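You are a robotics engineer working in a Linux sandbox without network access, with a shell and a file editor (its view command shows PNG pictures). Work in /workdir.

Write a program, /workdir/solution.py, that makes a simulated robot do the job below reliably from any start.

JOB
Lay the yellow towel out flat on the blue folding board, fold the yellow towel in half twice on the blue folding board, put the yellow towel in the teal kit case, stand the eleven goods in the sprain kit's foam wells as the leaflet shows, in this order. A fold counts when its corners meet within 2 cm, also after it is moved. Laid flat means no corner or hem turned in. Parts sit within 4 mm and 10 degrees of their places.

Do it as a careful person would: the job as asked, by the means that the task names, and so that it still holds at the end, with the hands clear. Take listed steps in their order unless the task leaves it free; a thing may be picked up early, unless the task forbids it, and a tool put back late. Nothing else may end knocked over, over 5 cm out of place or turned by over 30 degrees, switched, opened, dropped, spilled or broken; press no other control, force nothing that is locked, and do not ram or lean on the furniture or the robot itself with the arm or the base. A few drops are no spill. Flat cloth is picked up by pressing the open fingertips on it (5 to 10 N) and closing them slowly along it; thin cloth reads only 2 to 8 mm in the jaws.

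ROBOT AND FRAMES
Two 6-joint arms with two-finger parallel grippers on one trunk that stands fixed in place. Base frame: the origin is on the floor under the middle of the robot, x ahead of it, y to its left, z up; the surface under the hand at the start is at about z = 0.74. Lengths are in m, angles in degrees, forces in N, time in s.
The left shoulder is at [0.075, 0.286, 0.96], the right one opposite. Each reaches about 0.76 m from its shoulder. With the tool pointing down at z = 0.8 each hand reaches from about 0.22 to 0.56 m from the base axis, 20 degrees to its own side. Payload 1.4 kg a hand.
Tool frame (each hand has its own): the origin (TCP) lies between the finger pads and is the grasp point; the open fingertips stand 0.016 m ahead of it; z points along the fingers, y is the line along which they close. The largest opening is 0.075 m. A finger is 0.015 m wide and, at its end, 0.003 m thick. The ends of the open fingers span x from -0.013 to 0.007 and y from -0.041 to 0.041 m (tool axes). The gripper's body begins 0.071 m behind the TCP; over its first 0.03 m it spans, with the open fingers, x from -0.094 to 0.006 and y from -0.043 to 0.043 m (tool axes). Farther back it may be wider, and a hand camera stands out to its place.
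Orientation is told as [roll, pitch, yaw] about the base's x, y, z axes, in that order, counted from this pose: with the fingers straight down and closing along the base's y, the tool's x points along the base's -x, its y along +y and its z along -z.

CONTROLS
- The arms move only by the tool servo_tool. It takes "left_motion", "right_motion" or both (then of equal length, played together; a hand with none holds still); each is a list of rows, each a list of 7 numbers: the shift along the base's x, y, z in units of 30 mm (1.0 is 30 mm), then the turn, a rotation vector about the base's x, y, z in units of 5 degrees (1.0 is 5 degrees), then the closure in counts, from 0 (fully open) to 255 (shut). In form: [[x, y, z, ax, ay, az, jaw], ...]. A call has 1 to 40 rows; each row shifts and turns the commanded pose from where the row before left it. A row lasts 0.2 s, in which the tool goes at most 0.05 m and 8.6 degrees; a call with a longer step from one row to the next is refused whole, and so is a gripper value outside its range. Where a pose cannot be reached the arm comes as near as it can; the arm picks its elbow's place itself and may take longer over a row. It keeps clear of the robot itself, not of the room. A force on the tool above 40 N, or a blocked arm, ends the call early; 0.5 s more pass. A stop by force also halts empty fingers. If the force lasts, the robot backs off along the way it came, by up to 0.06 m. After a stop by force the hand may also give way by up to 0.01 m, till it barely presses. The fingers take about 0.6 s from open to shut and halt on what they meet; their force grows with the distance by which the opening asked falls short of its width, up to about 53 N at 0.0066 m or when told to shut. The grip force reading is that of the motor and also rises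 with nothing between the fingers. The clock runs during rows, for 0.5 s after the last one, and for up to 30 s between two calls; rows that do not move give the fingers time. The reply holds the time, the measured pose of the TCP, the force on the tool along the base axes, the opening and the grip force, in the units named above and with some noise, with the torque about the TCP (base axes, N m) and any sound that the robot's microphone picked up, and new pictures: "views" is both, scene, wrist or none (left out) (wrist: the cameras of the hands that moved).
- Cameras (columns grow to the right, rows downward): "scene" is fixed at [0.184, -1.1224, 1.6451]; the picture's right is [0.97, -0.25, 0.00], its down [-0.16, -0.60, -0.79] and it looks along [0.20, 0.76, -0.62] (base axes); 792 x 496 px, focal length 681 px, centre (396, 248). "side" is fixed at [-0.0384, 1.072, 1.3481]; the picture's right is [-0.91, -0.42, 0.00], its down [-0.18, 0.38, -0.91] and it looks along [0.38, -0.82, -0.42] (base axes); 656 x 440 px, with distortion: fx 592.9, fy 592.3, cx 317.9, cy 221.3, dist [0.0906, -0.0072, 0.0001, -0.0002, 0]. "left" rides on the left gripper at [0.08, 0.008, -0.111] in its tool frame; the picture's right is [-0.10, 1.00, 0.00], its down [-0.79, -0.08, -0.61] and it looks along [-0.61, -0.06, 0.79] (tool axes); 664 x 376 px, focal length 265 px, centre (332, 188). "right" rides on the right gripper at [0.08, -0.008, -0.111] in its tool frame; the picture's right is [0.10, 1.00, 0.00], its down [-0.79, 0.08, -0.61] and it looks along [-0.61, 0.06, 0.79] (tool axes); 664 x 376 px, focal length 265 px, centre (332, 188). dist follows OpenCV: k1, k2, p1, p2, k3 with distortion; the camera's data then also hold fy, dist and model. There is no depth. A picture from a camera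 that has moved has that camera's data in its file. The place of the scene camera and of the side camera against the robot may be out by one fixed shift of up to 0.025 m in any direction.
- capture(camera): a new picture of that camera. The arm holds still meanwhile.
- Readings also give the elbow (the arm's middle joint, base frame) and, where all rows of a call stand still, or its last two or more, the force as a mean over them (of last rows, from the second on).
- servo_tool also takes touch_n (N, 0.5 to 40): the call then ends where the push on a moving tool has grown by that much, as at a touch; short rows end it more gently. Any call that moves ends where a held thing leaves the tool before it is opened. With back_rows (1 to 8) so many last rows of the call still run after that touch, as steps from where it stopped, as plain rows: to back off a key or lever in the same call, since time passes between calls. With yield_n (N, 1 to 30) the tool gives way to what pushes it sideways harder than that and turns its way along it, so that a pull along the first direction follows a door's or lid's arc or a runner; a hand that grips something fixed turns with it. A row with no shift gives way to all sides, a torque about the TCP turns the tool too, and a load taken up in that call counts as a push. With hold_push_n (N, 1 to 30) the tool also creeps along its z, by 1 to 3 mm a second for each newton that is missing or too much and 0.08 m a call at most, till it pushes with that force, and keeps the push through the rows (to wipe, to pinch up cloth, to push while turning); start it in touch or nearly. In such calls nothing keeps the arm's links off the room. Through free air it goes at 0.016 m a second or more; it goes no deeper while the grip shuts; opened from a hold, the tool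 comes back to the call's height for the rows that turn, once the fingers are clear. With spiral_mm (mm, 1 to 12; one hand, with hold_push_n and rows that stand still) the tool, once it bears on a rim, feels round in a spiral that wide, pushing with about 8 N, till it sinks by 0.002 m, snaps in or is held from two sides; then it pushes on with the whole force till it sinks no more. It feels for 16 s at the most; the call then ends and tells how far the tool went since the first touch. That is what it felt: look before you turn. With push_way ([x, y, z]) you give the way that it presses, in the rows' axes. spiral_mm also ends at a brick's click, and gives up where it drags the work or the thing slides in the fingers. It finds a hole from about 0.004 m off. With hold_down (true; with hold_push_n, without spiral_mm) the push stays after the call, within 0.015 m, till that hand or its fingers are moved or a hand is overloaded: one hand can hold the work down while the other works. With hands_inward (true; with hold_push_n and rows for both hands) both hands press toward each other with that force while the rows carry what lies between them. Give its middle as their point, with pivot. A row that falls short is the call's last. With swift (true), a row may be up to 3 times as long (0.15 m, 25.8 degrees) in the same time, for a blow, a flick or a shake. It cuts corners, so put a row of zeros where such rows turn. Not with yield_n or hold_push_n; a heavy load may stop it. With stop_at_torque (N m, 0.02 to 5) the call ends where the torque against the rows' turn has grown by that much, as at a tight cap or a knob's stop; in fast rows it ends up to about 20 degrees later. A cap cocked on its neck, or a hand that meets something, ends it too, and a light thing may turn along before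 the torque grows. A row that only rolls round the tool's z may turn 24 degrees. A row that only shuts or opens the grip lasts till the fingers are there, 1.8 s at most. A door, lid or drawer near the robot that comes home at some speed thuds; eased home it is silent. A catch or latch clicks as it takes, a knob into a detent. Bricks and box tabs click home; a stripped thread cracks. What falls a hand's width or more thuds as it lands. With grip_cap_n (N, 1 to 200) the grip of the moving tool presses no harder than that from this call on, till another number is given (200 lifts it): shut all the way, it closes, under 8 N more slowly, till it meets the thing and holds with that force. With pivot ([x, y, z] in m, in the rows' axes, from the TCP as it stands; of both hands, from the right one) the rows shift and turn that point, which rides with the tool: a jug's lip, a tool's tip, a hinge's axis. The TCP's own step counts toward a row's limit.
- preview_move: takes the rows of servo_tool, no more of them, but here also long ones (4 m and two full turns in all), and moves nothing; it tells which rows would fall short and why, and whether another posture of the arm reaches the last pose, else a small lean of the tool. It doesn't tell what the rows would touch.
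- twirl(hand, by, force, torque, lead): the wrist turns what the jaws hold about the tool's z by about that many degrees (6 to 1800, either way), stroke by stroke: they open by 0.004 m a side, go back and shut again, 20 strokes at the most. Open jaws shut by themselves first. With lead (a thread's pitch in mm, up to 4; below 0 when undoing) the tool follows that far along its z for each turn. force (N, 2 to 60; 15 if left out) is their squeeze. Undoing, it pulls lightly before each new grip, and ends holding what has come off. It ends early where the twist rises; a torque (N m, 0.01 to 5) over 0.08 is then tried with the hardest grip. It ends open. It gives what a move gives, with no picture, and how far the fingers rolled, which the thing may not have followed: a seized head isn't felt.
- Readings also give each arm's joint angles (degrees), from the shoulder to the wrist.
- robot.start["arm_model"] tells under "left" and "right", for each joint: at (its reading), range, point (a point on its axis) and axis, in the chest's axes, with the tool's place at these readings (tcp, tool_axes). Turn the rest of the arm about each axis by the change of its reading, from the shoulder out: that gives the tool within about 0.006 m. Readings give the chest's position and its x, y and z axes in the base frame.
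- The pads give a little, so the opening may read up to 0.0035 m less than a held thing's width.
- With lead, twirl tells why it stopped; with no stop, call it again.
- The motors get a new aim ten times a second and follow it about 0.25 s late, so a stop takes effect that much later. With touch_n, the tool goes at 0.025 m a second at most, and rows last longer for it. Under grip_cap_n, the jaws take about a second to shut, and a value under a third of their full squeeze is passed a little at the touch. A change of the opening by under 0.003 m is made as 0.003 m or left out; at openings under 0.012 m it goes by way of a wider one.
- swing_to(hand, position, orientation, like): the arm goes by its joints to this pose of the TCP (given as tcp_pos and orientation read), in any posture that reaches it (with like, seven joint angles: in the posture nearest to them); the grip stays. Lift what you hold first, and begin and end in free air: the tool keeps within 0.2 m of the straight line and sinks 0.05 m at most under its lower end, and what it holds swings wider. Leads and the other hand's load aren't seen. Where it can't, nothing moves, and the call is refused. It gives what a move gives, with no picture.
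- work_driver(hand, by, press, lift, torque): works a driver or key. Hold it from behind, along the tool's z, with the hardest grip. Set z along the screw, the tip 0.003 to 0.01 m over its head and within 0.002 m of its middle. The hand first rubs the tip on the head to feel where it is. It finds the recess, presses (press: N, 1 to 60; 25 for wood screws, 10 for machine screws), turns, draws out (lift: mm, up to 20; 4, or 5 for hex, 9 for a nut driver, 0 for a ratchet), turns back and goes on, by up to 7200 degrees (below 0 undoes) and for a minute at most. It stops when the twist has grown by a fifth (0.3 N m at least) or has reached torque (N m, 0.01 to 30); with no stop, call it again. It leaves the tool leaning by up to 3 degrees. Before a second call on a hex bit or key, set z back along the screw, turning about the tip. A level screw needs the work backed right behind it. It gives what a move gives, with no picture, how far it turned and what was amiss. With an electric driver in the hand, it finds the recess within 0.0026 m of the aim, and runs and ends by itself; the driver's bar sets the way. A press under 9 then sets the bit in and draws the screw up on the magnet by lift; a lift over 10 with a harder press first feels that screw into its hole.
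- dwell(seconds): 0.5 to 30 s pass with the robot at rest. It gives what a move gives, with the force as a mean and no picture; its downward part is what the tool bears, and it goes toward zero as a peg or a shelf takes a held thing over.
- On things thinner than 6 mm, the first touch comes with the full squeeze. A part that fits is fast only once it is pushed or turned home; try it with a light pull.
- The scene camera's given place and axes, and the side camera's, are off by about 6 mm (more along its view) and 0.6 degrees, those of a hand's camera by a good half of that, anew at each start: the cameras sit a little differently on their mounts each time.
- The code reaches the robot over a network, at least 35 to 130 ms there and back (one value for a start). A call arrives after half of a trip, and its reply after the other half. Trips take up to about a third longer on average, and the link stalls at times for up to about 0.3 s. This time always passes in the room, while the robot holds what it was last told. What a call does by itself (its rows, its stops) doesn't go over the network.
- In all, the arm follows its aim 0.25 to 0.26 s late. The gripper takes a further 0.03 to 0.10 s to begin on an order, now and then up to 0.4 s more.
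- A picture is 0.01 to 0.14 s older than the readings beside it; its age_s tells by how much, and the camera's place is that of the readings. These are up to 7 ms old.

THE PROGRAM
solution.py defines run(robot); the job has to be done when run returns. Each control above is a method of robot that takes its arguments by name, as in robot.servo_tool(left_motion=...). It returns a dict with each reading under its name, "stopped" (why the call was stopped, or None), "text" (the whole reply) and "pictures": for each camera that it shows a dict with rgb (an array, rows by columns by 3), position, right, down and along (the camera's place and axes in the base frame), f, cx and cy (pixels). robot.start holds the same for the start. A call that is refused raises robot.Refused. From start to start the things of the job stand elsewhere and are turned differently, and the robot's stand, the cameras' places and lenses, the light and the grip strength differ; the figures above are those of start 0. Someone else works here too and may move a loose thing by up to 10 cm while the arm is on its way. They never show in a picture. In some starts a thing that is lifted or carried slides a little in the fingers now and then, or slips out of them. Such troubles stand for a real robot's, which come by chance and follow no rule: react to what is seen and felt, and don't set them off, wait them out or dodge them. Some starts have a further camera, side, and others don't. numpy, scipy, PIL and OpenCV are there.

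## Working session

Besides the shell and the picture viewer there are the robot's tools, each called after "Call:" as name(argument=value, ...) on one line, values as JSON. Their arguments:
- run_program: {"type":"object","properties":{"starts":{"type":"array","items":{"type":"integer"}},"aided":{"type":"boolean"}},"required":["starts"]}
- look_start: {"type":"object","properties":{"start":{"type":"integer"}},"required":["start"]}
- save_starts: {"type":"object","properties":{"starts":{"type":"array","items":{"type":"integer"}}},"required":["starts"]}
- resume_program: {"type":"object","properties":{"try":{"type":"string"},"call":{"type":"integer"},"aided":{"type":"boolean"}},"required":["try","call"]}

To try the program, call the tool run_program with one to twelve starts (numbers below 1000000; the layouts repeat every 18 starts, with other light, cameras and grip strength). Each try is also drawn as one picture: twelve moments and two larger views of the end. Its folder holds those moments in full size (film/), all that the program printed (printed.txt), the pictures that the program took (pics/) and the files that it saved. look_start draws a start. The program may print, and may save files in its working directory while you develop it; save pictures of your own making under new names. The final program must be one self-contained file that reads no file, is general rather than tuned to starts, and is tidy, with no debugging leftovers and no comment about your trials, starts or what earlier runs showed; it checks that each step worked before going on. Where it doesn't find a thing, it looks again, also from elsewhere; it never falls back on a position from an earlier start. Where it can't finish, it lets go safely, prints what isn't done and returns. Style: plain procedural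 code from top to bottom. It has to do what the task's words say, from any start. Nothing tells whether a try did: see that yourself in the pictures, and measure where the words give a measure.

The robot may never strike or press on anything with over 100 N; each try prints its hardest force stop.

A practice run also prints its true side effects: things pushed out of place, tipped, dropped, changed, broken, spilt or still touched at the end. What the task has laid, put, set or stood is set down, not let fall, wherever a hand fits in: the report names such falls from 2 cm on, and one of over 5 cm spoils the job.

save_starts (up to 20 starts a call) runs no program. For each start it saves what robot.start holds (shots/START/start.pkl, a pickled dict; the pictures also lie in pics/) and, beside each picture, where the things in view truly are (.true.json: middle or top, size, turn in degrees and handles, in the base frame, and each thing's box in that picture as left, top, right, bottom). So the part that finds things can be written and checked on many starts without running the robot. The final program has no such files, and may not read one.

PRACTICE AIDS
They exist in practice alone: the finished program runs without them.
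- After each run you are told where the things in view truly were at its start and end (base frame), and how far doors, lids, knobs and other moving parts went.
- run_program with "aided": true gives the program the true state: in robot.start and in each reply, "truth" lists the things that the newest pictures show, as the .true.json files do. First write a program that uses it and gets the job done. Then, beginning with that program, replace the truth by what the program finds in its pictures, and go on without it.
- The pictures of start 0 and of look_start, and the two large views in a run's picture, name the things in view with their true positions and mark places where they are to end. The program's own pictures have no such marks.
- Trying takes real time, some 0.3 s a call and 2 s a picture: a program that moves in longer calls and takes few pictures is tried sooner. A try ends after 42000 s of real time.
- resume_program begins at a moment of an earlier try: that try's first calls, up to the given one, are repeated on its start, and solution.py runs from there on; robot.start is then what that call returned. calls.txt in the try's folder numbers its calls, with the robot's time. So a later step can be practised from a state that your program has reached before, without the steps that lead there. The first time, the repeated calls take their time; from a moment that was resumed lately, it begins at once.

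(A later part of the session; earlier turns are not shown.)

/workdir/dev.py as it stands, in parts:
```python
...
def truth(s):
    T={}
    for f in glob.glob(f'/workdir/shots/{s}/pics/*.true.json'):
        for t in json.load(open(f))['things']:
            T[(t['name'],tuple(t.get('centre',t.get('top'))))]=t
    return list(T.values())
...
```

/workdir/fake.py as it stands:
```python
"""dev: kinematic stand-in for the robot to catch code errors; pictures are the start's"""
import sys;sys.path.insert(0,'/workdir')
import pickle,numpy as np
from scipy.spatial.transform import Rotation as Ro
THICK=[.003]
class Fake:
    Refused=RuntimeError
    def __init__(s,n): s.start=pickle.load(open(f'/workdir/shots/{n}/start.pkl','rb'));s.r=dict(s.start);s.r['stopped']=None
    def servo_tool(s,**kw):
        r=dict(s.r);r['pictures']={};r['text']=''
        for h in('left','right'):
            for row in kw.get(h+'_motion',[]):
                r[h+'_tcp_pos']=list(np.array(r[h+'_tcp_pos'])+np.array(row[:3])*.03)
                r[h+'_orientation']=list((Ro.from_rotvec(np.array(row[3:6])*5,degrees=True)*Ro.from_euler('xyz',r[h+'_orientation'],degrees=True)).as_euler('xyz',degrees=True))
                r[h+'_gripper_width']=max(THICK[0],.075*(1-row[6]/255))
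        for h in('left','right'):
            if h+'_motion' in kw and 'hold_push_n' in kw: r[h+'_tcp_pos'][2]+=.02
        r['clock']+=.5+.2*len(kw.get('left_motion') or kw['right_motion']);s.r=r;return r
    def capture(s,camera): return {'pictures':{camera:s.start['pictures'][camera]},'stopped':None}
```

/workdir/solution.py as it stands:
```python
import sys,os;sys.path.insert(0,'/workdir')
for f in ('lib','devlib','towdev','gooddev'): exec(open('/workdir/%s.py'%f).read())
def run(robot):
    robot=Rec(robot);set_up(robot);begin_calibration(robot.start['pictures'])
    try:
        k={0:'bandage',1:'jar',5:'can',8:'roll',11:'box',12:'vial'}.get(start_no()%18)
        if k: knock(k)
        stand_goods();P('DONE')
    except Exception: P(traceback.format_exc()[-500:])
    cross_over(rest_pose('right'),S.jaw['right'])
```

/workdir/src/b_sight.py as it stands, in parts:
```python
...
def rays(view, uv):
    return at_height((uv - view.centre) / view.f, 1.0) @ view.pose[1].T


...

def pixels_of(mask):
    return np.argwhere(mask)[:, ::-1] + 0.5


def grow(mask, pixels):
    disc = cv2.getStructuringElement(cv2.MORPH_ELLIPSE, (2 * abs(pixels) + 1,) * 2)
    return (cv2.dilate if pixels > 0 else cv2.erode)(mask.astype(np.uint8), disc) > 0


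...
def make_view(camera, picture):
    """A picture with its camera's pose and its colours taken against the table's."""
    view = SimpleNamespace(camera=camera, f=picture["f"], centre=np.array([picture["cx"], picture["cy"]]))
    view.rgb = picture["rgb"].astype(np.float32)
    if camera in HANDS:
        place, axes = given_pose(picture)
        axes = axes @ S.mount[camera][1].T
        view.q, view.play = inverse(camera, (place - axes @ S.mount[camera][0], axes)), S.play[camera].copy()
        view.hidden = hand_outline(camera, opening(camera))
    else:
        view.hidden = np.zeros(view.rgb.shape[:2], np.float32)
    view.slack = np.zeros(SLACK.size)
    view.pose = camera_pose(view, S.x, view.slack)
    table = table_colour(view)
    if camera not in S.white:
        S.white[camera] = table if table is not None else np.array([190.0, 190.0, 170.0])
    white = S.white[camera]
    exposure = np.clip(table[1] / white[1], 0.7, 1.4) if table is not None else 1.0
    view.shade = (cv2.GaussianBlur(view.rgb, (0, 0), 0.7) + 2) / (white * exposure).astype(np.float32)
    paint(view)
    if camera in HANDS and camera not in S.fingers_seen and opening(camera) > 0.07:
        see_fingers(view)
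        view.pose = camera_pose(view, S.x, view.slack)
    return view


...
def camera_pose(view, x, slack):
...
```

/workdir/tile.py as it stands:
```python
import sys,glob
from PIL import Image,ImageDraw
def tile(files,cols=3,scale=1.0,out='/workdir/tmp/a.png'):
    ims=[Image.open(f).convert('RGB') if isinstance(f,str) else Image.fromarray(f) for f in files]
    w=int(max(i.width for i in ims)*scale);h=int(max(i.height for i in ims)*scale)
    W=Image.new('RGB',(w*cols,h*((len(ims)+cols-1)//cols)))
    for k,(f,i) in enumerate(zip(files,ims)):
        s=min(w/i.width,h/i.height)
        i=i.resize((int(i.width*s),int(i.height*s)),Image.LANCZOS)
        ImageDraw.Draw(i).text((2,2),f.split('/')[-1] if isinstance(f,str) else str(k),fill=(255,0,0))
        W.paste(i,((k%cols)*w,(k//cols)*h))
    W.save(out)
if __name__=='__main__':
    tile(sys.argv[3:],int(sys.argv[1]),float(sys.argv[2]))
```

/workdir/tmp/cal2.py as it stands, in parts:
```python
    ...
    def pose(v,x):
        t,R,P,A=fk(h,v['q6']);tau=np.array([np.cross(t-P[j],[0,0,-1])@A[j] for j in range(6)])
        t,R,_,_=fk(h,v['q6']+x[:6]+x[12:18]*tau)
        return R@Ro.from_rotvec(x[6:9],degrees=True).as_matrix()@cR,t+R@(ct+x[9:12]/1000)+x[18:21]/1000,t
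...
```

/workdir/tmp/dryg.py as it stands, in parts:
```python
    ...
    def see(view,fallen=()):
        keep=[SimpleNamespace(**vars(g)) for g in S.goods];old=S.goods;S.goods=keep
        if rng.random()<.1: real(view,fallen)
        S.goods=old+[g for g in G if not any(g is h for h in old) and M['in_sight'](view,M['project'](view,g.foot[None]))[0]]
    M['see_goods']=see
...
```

```bash
cd /workdir && python - <<'E'
import re
p='src/b_sight.py';s=open(p).read()
s=s.replace('''def pixels_of(mask):''','''def behind_beam(camera, points):
    """Which points the robot's own beam hides from a camera's place."""
    low, high = ((BEAM_MIDDLE + side * BEAM_HALF - camera) / (points - camera + 1e-9) for side in (-1, 1))
    return np.maximum(np.minimum(low, high).max(-1), 0) < np.minimum(np.maximum(low, high).min(-1), 1)


def pixels_of(mask):''')
s=s.replace('''        view.pose = camera_pose(view, S.x, view.slack)
    return view
''','''        view.pose = camera_pose(view, S.x, view.slack)
    uv = np.mgrid[2:2 * view.centre[0]:4, 2:2 * view.centre[1]:4].T
    beam = grow(behind_beam(view.pose[0], view.pose[0] + 2 * rays(view, uv)), 1).astype(np.float32)
    view.hidden = np.maximum(view.hidden, cv2.resize(beam, view.hidden.shape[::-1]))
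    return view
''')
open(p,'w').write(s)
E
rm -rf tmp/runs/000_start0 tmp/runs/000_start13; (time python tmp/dryg.py 0) 2>&1 | tail -30 | cut -c1-400 & (cd /workdir; sleep 1; python tmp/dryg.py 13 2>&1 | tail -30 | cut -c1-400); wait
```

```text
roll [419,-236] ? m0.80 s288+4 NEW288 bandage [310,-279] ? m0.80 NEW288 bandage [347,-242] ? m0.80 NEW288 jar [282,-330] ? m0.80 NEW288 roll [417,-234] ? m0.80 s308+4 NEW308 bandage [309,-278] ? m0.80 NEW308 bandage [350,-243] ? m0.80 NEW308 jar [284,-328] ? m0.80 NEW308 roll [422,-234] ? m0.80 s316+3 NEW316 bandage [310,-282] [-23,17,0]0/0 m0.80 NEW316 bandage [352,-243] ? m0.80 NEW316 jar [283,-
    ~~~~~~~~~~~^^
  File "/workdir/tmp/all.py", line 2237, in stand_goods
    find_goods()
    ~~~~~~~~~~^^
  File "/workdir/tmp/all.py", line 2072, in find_goods
    view = look_from_above(spots[norm(spots - middle) < 0.17], tried)
  File "/workdir/tmp/all.py", line 2051, in look_from_above
    pose = viewpoint("right", points, lowest, tried)
  File "/workdir/tmp/all.py", line 978, in viewpoint
    raise Stuck("there is no place to look from")
m.Stuck: there is no place to look from

 54.380040407180786
 NEW353 bandage [413,-300] ? m0.80 NEW353 can [403,-396] [-21,5,0]0/0 m0.80 NEW353 roll [414,-474] [23,16,0]0/0 m0.80 NEW353 vial [291,-444] [23,-5,0]0/0 m0.80 NEW353 vial [418,-261] ? m0.80 s358+9 NEW358 bandage [290,-396] [-6,-15,0]0/0 m0.80 NEW358 bandage [314,-371] [18,10,0]0/0 m0.80 NEW358 bandage [412,-299] ? m0.80 NEW358 jar [557,-437] ? m0.80 NEW358 can [401,-394] [-23,6,0]0/0 m0.80 NEW358
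  File "solution.py", line 7, in run
    if k: knock(k)
          ~~~~~^^^
  File "<string>", line 52, in knock
  File "/workdir/tmp/all.py", line 2072, in find_goods
    view = look_from_above(spots[norm(spots - middle) < 0.17], tried)
  File "/workdir/tmp/all.py", line 2051, in look_from_above
    pose = viewpoint("right", points, lowest, tried)
  File "/workdir/tmp/all.py", line 978, in viewpoint
    raise Stuck("there is no place to look from")
m.Stuck: there is no place to look from

 57.72801685333252

real	0m58.191s
user	0m56.690s
sys	0m0.830s
```

```bash
cd /workdir && cat fake.py; head -c 1500 tmp/runs/000_start13/dev.txt; echo; python -c "
import dev
print([t['name'] for t in dev.truth(13)]);print([t['name'] for t in dev.truth(0)])"; cat devlib.py harness.py towdev.py
```

```text
"""dev: kinematic stand-in for the robot to catch code errors; pictures are the start's"""
import sys;sys.path.insert(0,'/workdir')
import pickle,numpy as np
from scipy.spatial.transform import Rotation as Ro
THICK=[.003]
class Fake:
    Refused=RuntimeError
    def __init__(s,n): s.start=pickle.load(open(f'/workdir/shots/{n}/start.pkl','rb'));s.r=dict(s.start);s.r['stopped']=None
    def servo_tool(s,**kw):
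        r=dict(s.r);r['pictures']={};r['text']=''
        for h in('left','right'):
            for row in kw.get(h+'_motion',[]):
                r[h+'_tcp_pos']=list(np.array(r[h+'_tcp_pos'])+np.array(row[:3])*.03)
                r[h+'_orientation']=list((Ro.from_rotvec(np.array(row[3:6])*5,degrees=True)*Ro.from_euler('xyz',r[h+'_orientation'],degrees=True)).as_euler('xyz',degrees=True))
                r[h+'_gripper_width']=max(THICK[0],.075*(1-row[6]/255))
        for h in('left','right'):
            if h+'_motion' in kw and 'hold_push_n' in kw: r[h+'_tcp_pos'][2]+=.02
        r['clock']+=.5+.2*len(kw.get('left_motion') or kw['right_motion']);s.r=r;return r
    def capture(s,camera): return {'pictures':{camera:s.start['pictures'][camera]},'stopped':None}
s2+3 NEW2 bandage [308,-279] ? m0.80 NEW2 bandage [345,-244] ? m0.80 NEW2 roll [417,-234] ? m0.80 s5+3 NEW5 bandage [307,-281] ? m0.80 NEW5 jar [278,-330] ? m0.80 NEW5 roll [416,-234] ? m0.80 s10+4 NEW10 bandage [312,-279] [-21,20,0]0/0 m0.80 NEW10 bandage [353,-243] ? m0.80 NEW10 jar [284,-328] ? m0.80 NEW10 roll [424,-234] ? m0.80 s26+4 NEW26 bandage [309,-277] ? m0.80 NEW26 bandage [347,-242] ? m0.80 NEW26 roll [419,-236] ? m0.80 NEW26 roll [502,-432] ? m0.80 s50+4 NEW50 bandage [312,-280] [-21,19,0]0/0 m0.80 NEW50 bandage [353,-243] ? m0.80 NEW50 jar [284,-329] ? m0.80 NEW50 roll [423,-235] ? m0.80 s55+3 NEW55 bandage [309,-280] ? m0.80 NEW55 bandage [346,-243] ? m0.80 NEW55 roll [417,-236] ? m0.80 s68+3 NEW68 bandage [311,-280] [-22,19,0]0/0 m0.80 NEW68 bandage [351,-243] ? m0.80 NEW68 jar [285,-327] ? m0.80 s71+2 NEW71 bandage [310,-280] ? m0.80 NEW71 jar [282,-328] ? m0.80 s74+3 NEW74 bandage [311,-281] [-22,18,0]0/0 m0.80 NEW74 bandage [350,-244] ? m0.80 NEW74 jar [285,-329] ? m0.80 s76+2 NEW76 bandage [311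,-279] [-22,20,0]0/0 m0.80 NEW76 bandage [352,-243] ? m0.80 s77+4 NEW77 bandage [312,-277] [-21,22,0]0/0 m0.80 NEW77 bandage [352,-242] ? m0.80 NEW77 jar [284,-329] ? m0.80 NEW77 roll [421,-236] ? m0.80 s79+4 NEW79 bandage [312,-279] [-21,20,0]0/0 m0.80 NEW79 bandage [378,-237] ? m0.80 NEW79 jar [284,-327] ? m0.80 NEW79 roll [422,-236] ? m0.80 s98+5 NEW98 bandage [313,-279] [-20,20,0]0/0 m0.80 NEW98 bandage [354,-243] ? m0.80 NEW98 jar [285,-327] ? m0.80 NEW98 roll 
['yellow towel', 'blue folding board', 'teal kit case', 'teal kit case', 'beige crepe bandage', 'beige crepe bandage', 'blue spray can', 'green balm jar', 'white strapping roll', 'white strapping roll', 'red plaster box', 'pink saline vial', 'pink saline vial', 'pink saline vial', 'pink saline vial']
['yellow towel', 'blue folding board', 'teal kit case', 'teal kit case', 'beige crepe bandage', 'beige crepe bandage', 'blue spray can', 'green balm jar', 'white strapping roll', 'white strapping roll', 'red plaster box', 'pink saline vial', 'pink saline vial', 'pink saline vial', 'pink saline vial']
import sys,os,pickle,traceback
from harness import *
np.set_printoptions(precision=3,suppress=True,linewidth=220)
F=open('dev.txt','w') if '/runs/' in os.getcwd() else sys.stdout
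def P(*a): print(*a,file=F,flush=True)
def start_no(): return int(os.getcwd().split('start')[-1].split('_')[0])
def true_towel():
    T=[t for t in (S.robot.truth or []) if 'towel' in t['name']]
    return T[0] if T else None
def map_image(shape,marks=(),T=None,title=''):
    g=level_grid(from_frame(S.x[CASE],BAY_MIDDLE) if 'bay' in title else S.x[BOARD],.23,.0015)[::-1,::-1];im=np.zeros(g.shape[:2]+(3,),np.float32)
    for v in shape.views[::-1]:
        uv=project(v,at_height(g,BOARD_Z+.002));m=in_sight(v,uv);im[m]=sample(v.rgb,uv)[m]
    im=np.ascontiguousarray(im.astype(np.uint8));px=lambda p:tuple(np.round((g[0,0]-np.asarray(p)[:2])[::-1]/.0015).astype(int).tolist())
    for p,c in zip(shape.outline[::2],shape.clear[::2]): cv2.circle(im,px(p),0,(0,255,0) if c else (255,0,255))
    for p in marks: cv2.drawMarker(im,px(p),(255,255,255),0,9)
    if T:
        for k,p in enumerate(T['own_corners']): cv2.circle(im,px(p),4,(255,0,0));cv2.putText(im,'%d:%d'%(k,p[2]*1000-746),tuple(np.array(px(p))+5),0,.35,(255,255,255))
    cv2.putText(im,title,(3,12),0,.42,(255,80,80));return im
NOTE=[0]
def note(tag,shape=None,marks=()):
    T=true_towel();NOTE[0]+=1
    P(tag,'call',S.robot.n,'t',S.reply['clock'],'real %d'%(time.time()-S.robot.t0),'open',[opening(h) for h in HANDS],'spread %.2f views %s clear %.2f'%(shape.spread,[int(v.located) for v in shape.views],shape.clear.mean()) if shape else '',T and (T['lies_open'],T['own_corners']))
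    if shape is not None: cv2.imwrite('m%02d.png'%NOTE[0],map_image(shape,marks,T,'%d %s %s'%(start_no(),tag,T and T['lies_open']))[...,::-1])
def snapshot(path=None):
    d={k:v for k,v in S.__dict__.items() if k!='robot'};d['_truth']=S.robot.truth;d['_n']=S.robot.n
    d['reply']={k:v for k,v in d['reply'].items() if k not in('pictures','arm_model')}
    pickle.dump(d,open(path or 'snap%03d.pkl'%S.robot.n,'wb'));P('snapshot',S.robot.n)
def restore(robot,path):
    S.__dict__.clear();d=pickle.load(open('/workdir/runs/'+path,'rb'));S.robot=robot;robot.truth=d.pop('_truth');robot.n=d.pop('_n');S.__dict__.update(d)
def run_no(): return int(os.path.basename(os.getcwd()).split('_')[0])
def shot(cam,tag):
    p=S.robot.capture(camera=cam)['pictures'][cam];NOTE[0]+=1;im=np.ascontiguousarray(p['rgb'][...,::-1])
    if cam in HANDS: im=im[68:,178:486]
    cv2.putText(im,'%d %s %s'%(run_no(),cam,tag),(3,12),0,.42,(80,80,255));cv2.imwrite('m%02d.png'%NOTE[0],im)
def corners_true(): return np.array(true_towel()['own_corners'])
def report(tag,hands):
    S.robot.capture(camera='scene')
    P('  ',tag,[(h,np.sort((norm(corners_true()-tip_of(h))*1000).round())[:2],opening(h)) for h in hands])
def gaps(tag,shape):
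    C=corners_true();D=norm(C[:,None]-C)*1000
    r=cv2.minAreaRect(shape.outline.astype(np.float32))
    P('GAPS',tag,np.sort(D[np.triu_indices(4,1)]).round(),'xy',np.sort(norm((C[:,None]-C)[...,:2])[np.triu_indices(4,1)]*1000).round()[[1,5]],((C-[0,0,.746])*1000).round().astype(int).tolist(),'rect',np.round(r[1],4),'sides',sides_of(four_corners(shape)))
def resume(robot,snap,n=None):
    restore(robot,snap);take_readings(robot.start)
    if n: robot.n=n
    for h in HANDS:
        S.aim[h]=forward(h,S.q[h]);S.doubt[h][:,0,0]+=(2*DEG)**2;S.jaw[h]=OPEN if opening(h)>.07 else opening(h) if opening(h)>.012 else 0
def wide(cam,tag):
    p=S.robot.capture(camera=cam)['pictures'][cam];NOTE[0]+=1;im=np.ascontiguousarray(p['rgb'][...,::-1])
    im=im[100:300,232:432] if cam in HANDS else im
    im=cv2.resize(im,(308,308),interpolation=cv2.INTER_CUBIC)
    cv2.putText(im,'%d %s %s'%(run_no(),cam,tag),(3,12),0,.42,(80,80,255));cv2.imwrite('m%02d.png'%NOTE[0],im)
def watch(cam,point,half,tag):
    v=make_view(cam,S.robot.capture(camera=cam)['pictures'][cam]);NOTE[0]+=1
    uv=project(v,np.asarray(point,float));r=max(half*v.f/norm(point-v.pose[0]),12)
    im=cv2.resize(cv2.getRectSubPix(v.rgb,(int(2*r),int(2*r)),tuple(uv.tolist())),(308,308),interpolation=cv2.INTER_CUBIC).clip(0,255).astype(np.uint8)[...,::-1].copy()
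    cv2.putText(im,'%d %s %s'%(run_no(),cam,tag),(3,12),0,.42,(80,80,255));cv2.imwrite('m%02d.png'%NOTE[0],im)
def full(cam,tag):
    p=S.robot.capture(camera=cam)['pictures'][cam];NOTE[0]+=1;im=cv2.resize(np.ascontiguousarray(p['rgb'][:300,150:514,::-1]),(308,308),interpolation=cv2.INTER_AREA)
    cv2.putText(im,'%d %s %s'%(run_no(),cam,tag),(3,12),0,.42,(80,80,255));cv2.imwrite('m%02d.png'%NOTE[0],im)
import pickle,time,json
class Rec:
    """dev only: logs calls"""
    def __init__(s,robot):
        s.r=robot;s.start=robot.start;s.Refused=robot.Refused;s.n=0;s.f=open('log.pkl','wb');pickle.dump(('start',{},robot.start),s.f);s.t0=time.time();s.truth=robot.start.get('truth')
    def __getattr__(s,name):
        def call(**kw):
            r=getattr(s.r,name)(**kw);s.n+=1
            q=dict(r);q['real']=time.time()-s.t0
            if r.get('truth'): s.truth=r['truth']
            pickle.dump((name,kw,q),s.f);s.f.flush()
            if r.get('stopped'): print('   call',s.n,'stopped:',r['stopped'])
            return r
        return call
def readlog(path):
    out=[]
    with open(path,'rb') as f:
        while True:
            try: out.append(pickle.load(f))
            except EOFError: return out
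# dev wrappers for the towel: log every survey / pinch / miss with the truth
LIMIT=[70*60]
def slim(v): return dict(camera=v.camera,rgb=v.rgb.astype(np.uint8),pose=v.pose,f=v.f,centre=v.centre,hidden=v.hidden>0,located=v.located,gain=(cv2.GaussianBlur(v.rgb,(0,0),.7)[100,300]+2)/v.shade[100,300])
def xygap():
    C=corners_true();D=norm((C[:,None]-C)[...,:2])*1000;return np.sort(D[np.triu_indices(4,1)]).round().astype(int)
def CT(): return ((corners_true()-[0,0,.746])*1000).round().astype(int).tolist()
def wrapper(name):
    def deco(f):
        old=globals()[name];globals()[name]=lambda *a,**k:f(old,*a,**k)
    return deco
DEV=SimpleNamespace(stage=-1,n=0)
@wrapper('survey_towel')
def _(old,hand,points,layers=1,wanted=None):
    if wanted is None and time.time()-S.robot.t0>LIMIT[0]: raise Stuck('dev time')
    shape=old(hand,points,layers,wanted);T=true_towel();NOTE[0]+=1;tag=('tail' if hand=='right' else 'apex') if wanted else 'bay' if layers==4 and shape.outline[:,1].mean()<S.x[BOARD][1]-.2 else 'L%d'%layers
    r=cv2.minAreaRect(shape.outline.astype(np.float32))
    P('\n[%s m%d c%d t%d r%d sp%.2f/%s v%s]'%(tag,NOTE[0],S.robot.n,S.reply['clock'],(time.time()-S.robot.t0)/60,shape.spread,T['lies_open'],''.join(str(int(v.located)) for v in shape.views)),*((xygap()[[1,5]],CT(),np.round(r[1],3)) if layers>1 else ()))
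    cv2.imwrite('m%02d.png'%NOTE[0],map_image(shape,[c.point for c in corners_of(shape) if c.clean],T,'%d.%d %s %s'%(start_no(),NOTE[0],tag,T['lies_open']))[...,::-1])
    if wanted is None:
        extra=[]
        if layers>1 and shape.spread<.6:
            c=four_corners(shape)[2].point
            try: extra=[slim(look_at('left',at_height(patch(c-.025,.045),BOARD_Z+.015),BOARD_Z+.075,[]))]
            except Stuck: pass
        pickle.dump(dict(views=[slim(v) for v in shape.views],extra=extra,T=T,x=S.x,layers=layers,size=getattr(S,'size',None)),open('s%02d.pkl'%NOTE[0],'wb'));snapshot('snap%03d.pkl'%S.robot.n) if layers>1 or shape.spread>.94 else 0
    return shape
@wrapper('press_and_close')
def _(old,grips):
    old(grips);P('close',*['%s %.1f t%d'%(h[0],opening(h)*1000,np.arccos(-g.pose[1][2,2])/DEG) for h,g in grips.items()])
@wrapper('pinch')
def _(old,grips):
    old(grips);S.robot.capture(camera='scene');P('held',*['%s %.1f d%s'%(h[0],opening(h)*1000,np.sort((norm(corners_true()-tip_of(h))*1000).round().astype(int))[:2]) for h in grips])
@wrapper('give_up_grips')
def _(old):
    P('MISSED',sys.exc_info()[1],(S.reply['stopped'] or '')[:70],re.findall(r'out of reach[^\n]*',S.reply['text'])[:1],[opening(h) for h in HANDS]);old()
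@wrapper('flip')
def _(old,grips,goals,layers,stagger):
    P('flip',layers,[(h[0],(g.corner*1000).round(),((g.spot-g.corner)*1000).round(),(goals[h].point*1000).round()) for h,g in grips.items()]);DEV.flip=goals;old(grips,goals,layers,stagger)
@wrapper('let_go')
def _(old,hands,sweep=(0,0)):
    if DEV.__dict__.get('flip'):
        S.robot.capture(camera='scene');P('end',[(h[0],(tip_of(h)*1000).round(),(DEV.flip[h].point*1000).round()) for h in hands if h in DEV.flip],CT());DEV.flip=None
    old(hands,sweep)
import re
```

```bash
cd /workdir && sed -i "s/ and M\['in_sight'\](view,M\['project'\](view,g.foot\[None\]))\[0\]\]/ and rng.random()<.7]/" tmp/dryg.py && rm -rf tmp/runs/000_start0 tmp/runs/000_start13; (time python tmp/dryg.py 0) 2>&1 | tail -30 | cut -c1-300 & (cd /workdir; sleep 1; python tmp/dryg.py 13 2>&1 | tail -30 | cut -c1-300); wait
```

```text
0ban t-32 c1.0 g5 #11 see [3,2,0]0/0 w42 |11 ? |10 ? in =>  ok +1 ? t45 r0 
1ban t-29 c0.9 g10 #28 see [3,2,0]0/0 w42 |11 ? |11 ? in =>  ok  ? t68 r0 
2jar t-22 c0.5 g14 #43 see [3,2,0]0/0 w39 |11 ? |11 ? in =>  ok  ? t93 r0 
3can t-27 c0.7 g18 #58 see [3,2,0]0/0 w35 |11 ? |10 ? in =>  ok  ? t116 r0 
4rol t-25 c0.7 g22 #73 see [3,2,0]0/0 w42 |10 ? |10 ? |11 ? |11 ? in =>  ok  ? t152 r0 
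5rol t-17 c0.7 g28 #98 see [3,2,0]0/0 w42 |11 ? |11 ? in =>  ok  ? t179 r0 
6box* t-59 c2.5 g32 #113 see [3,2,0]0/0 w40 |11 ? 
6box t-22 c0.6 g35 #126 see ? w22 |11 ? |11 ? in =>  ok  ? t229 r0 
7via t-19 c0.5 g39 #141 see [3,2,0]0/0 w16 |11 ? |11 ? in =>  ok  ? t257 r0 
8via t-14 c0.3 g43 #157 NEW43 bandage [341,-262] ? m0.80 NEW43 jar [294,-330] ? m0.80 NEW43 roll [502,-441] [-13,24,0]0/0 m0.80 see [3,2,0]0/0 w16 |11 ? |11 ? in =>  ok  ? t282 r0 
9via t-14 c0.2 g47 #172 see [3,2,0]0/0 w16 |11 ? |11 ? in =>  ok  ? t306 r0 
10via t-29 c1.0 g51 #187 see [3,2,0]0/0 w16 |11 ? |11 ? in =>  ok  ? t329 r0 => via ok +1 ? t334 r0 => rol ok +1 ? t337 r0 DONE
 20.229535579681396
see ? w42 knock 9.507045958875894 
0ban t-27 c0.7 g8 #27 see ? w42 |11 ? |11 ? in =>  ok +1 ? t71 r0 
1ban t-29 c0.9 g13 #44 see ? w42 |10 ? |10 ? |11 ? |11 ? in =>  ok  ? t112 r0 
2jar t-29 c0.9 g19 #69 see ? w39 |11 ? |10 ? in =>  ok +1 ? t141 r0 
3can t-22 c0.4 g24 #86 see ? w35 |11NOFIT ? |11 ? in =>  ok  ? t165 r0 
4rol t-19 c0.6 g28 #101 see ? w42 |11 ? |10 ? in =>  ok  ? t194 r0 
5rol t-32 c1.4 g32 #116 NEW32 bandage [293,-396] [-3,-4,0]0/0 m0.80 NEW32 bandage [319,-375] [24,16,0]0/0 m0.80 NEW32 bandage [412,-300] ? m0.80 NEW32 jar [558,-426] ? m0.80 NEW32 roll [413,-473] ? m0.80 see ? w42 |11 ? |11 ? in =>  ok  ? t221 r0 
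6box t-22 c0.6 g36 #131 see ? w22 |11 ? |11NOFIT ? in =>  ok  ? t243 r0 
7via t-14 c0.3 g40 #146 see ? w16 |11 ? |11 ? in =>  ok  ? t270 r0 
8via t-12 c0.2 g44 #162 see ? w16 |11 ? |11 ? in =>  ok  ? t310 r0 
9via t-14 c0.2 g48 #180 see ? w16 |11 ? |11 ? in =>  ok  ? t331 r0 
10via t-22 c0.6 g52 #195 see ? w16 |11 ? |11 ? in =>  ok  ? t353 r0 => can ok +2 ? t361 r0 => jar ok +1 ? t365 r0 DONE
 24.394099235534668

real	0m24.818s
user	0m24.174s
sys	0m0.303s
```

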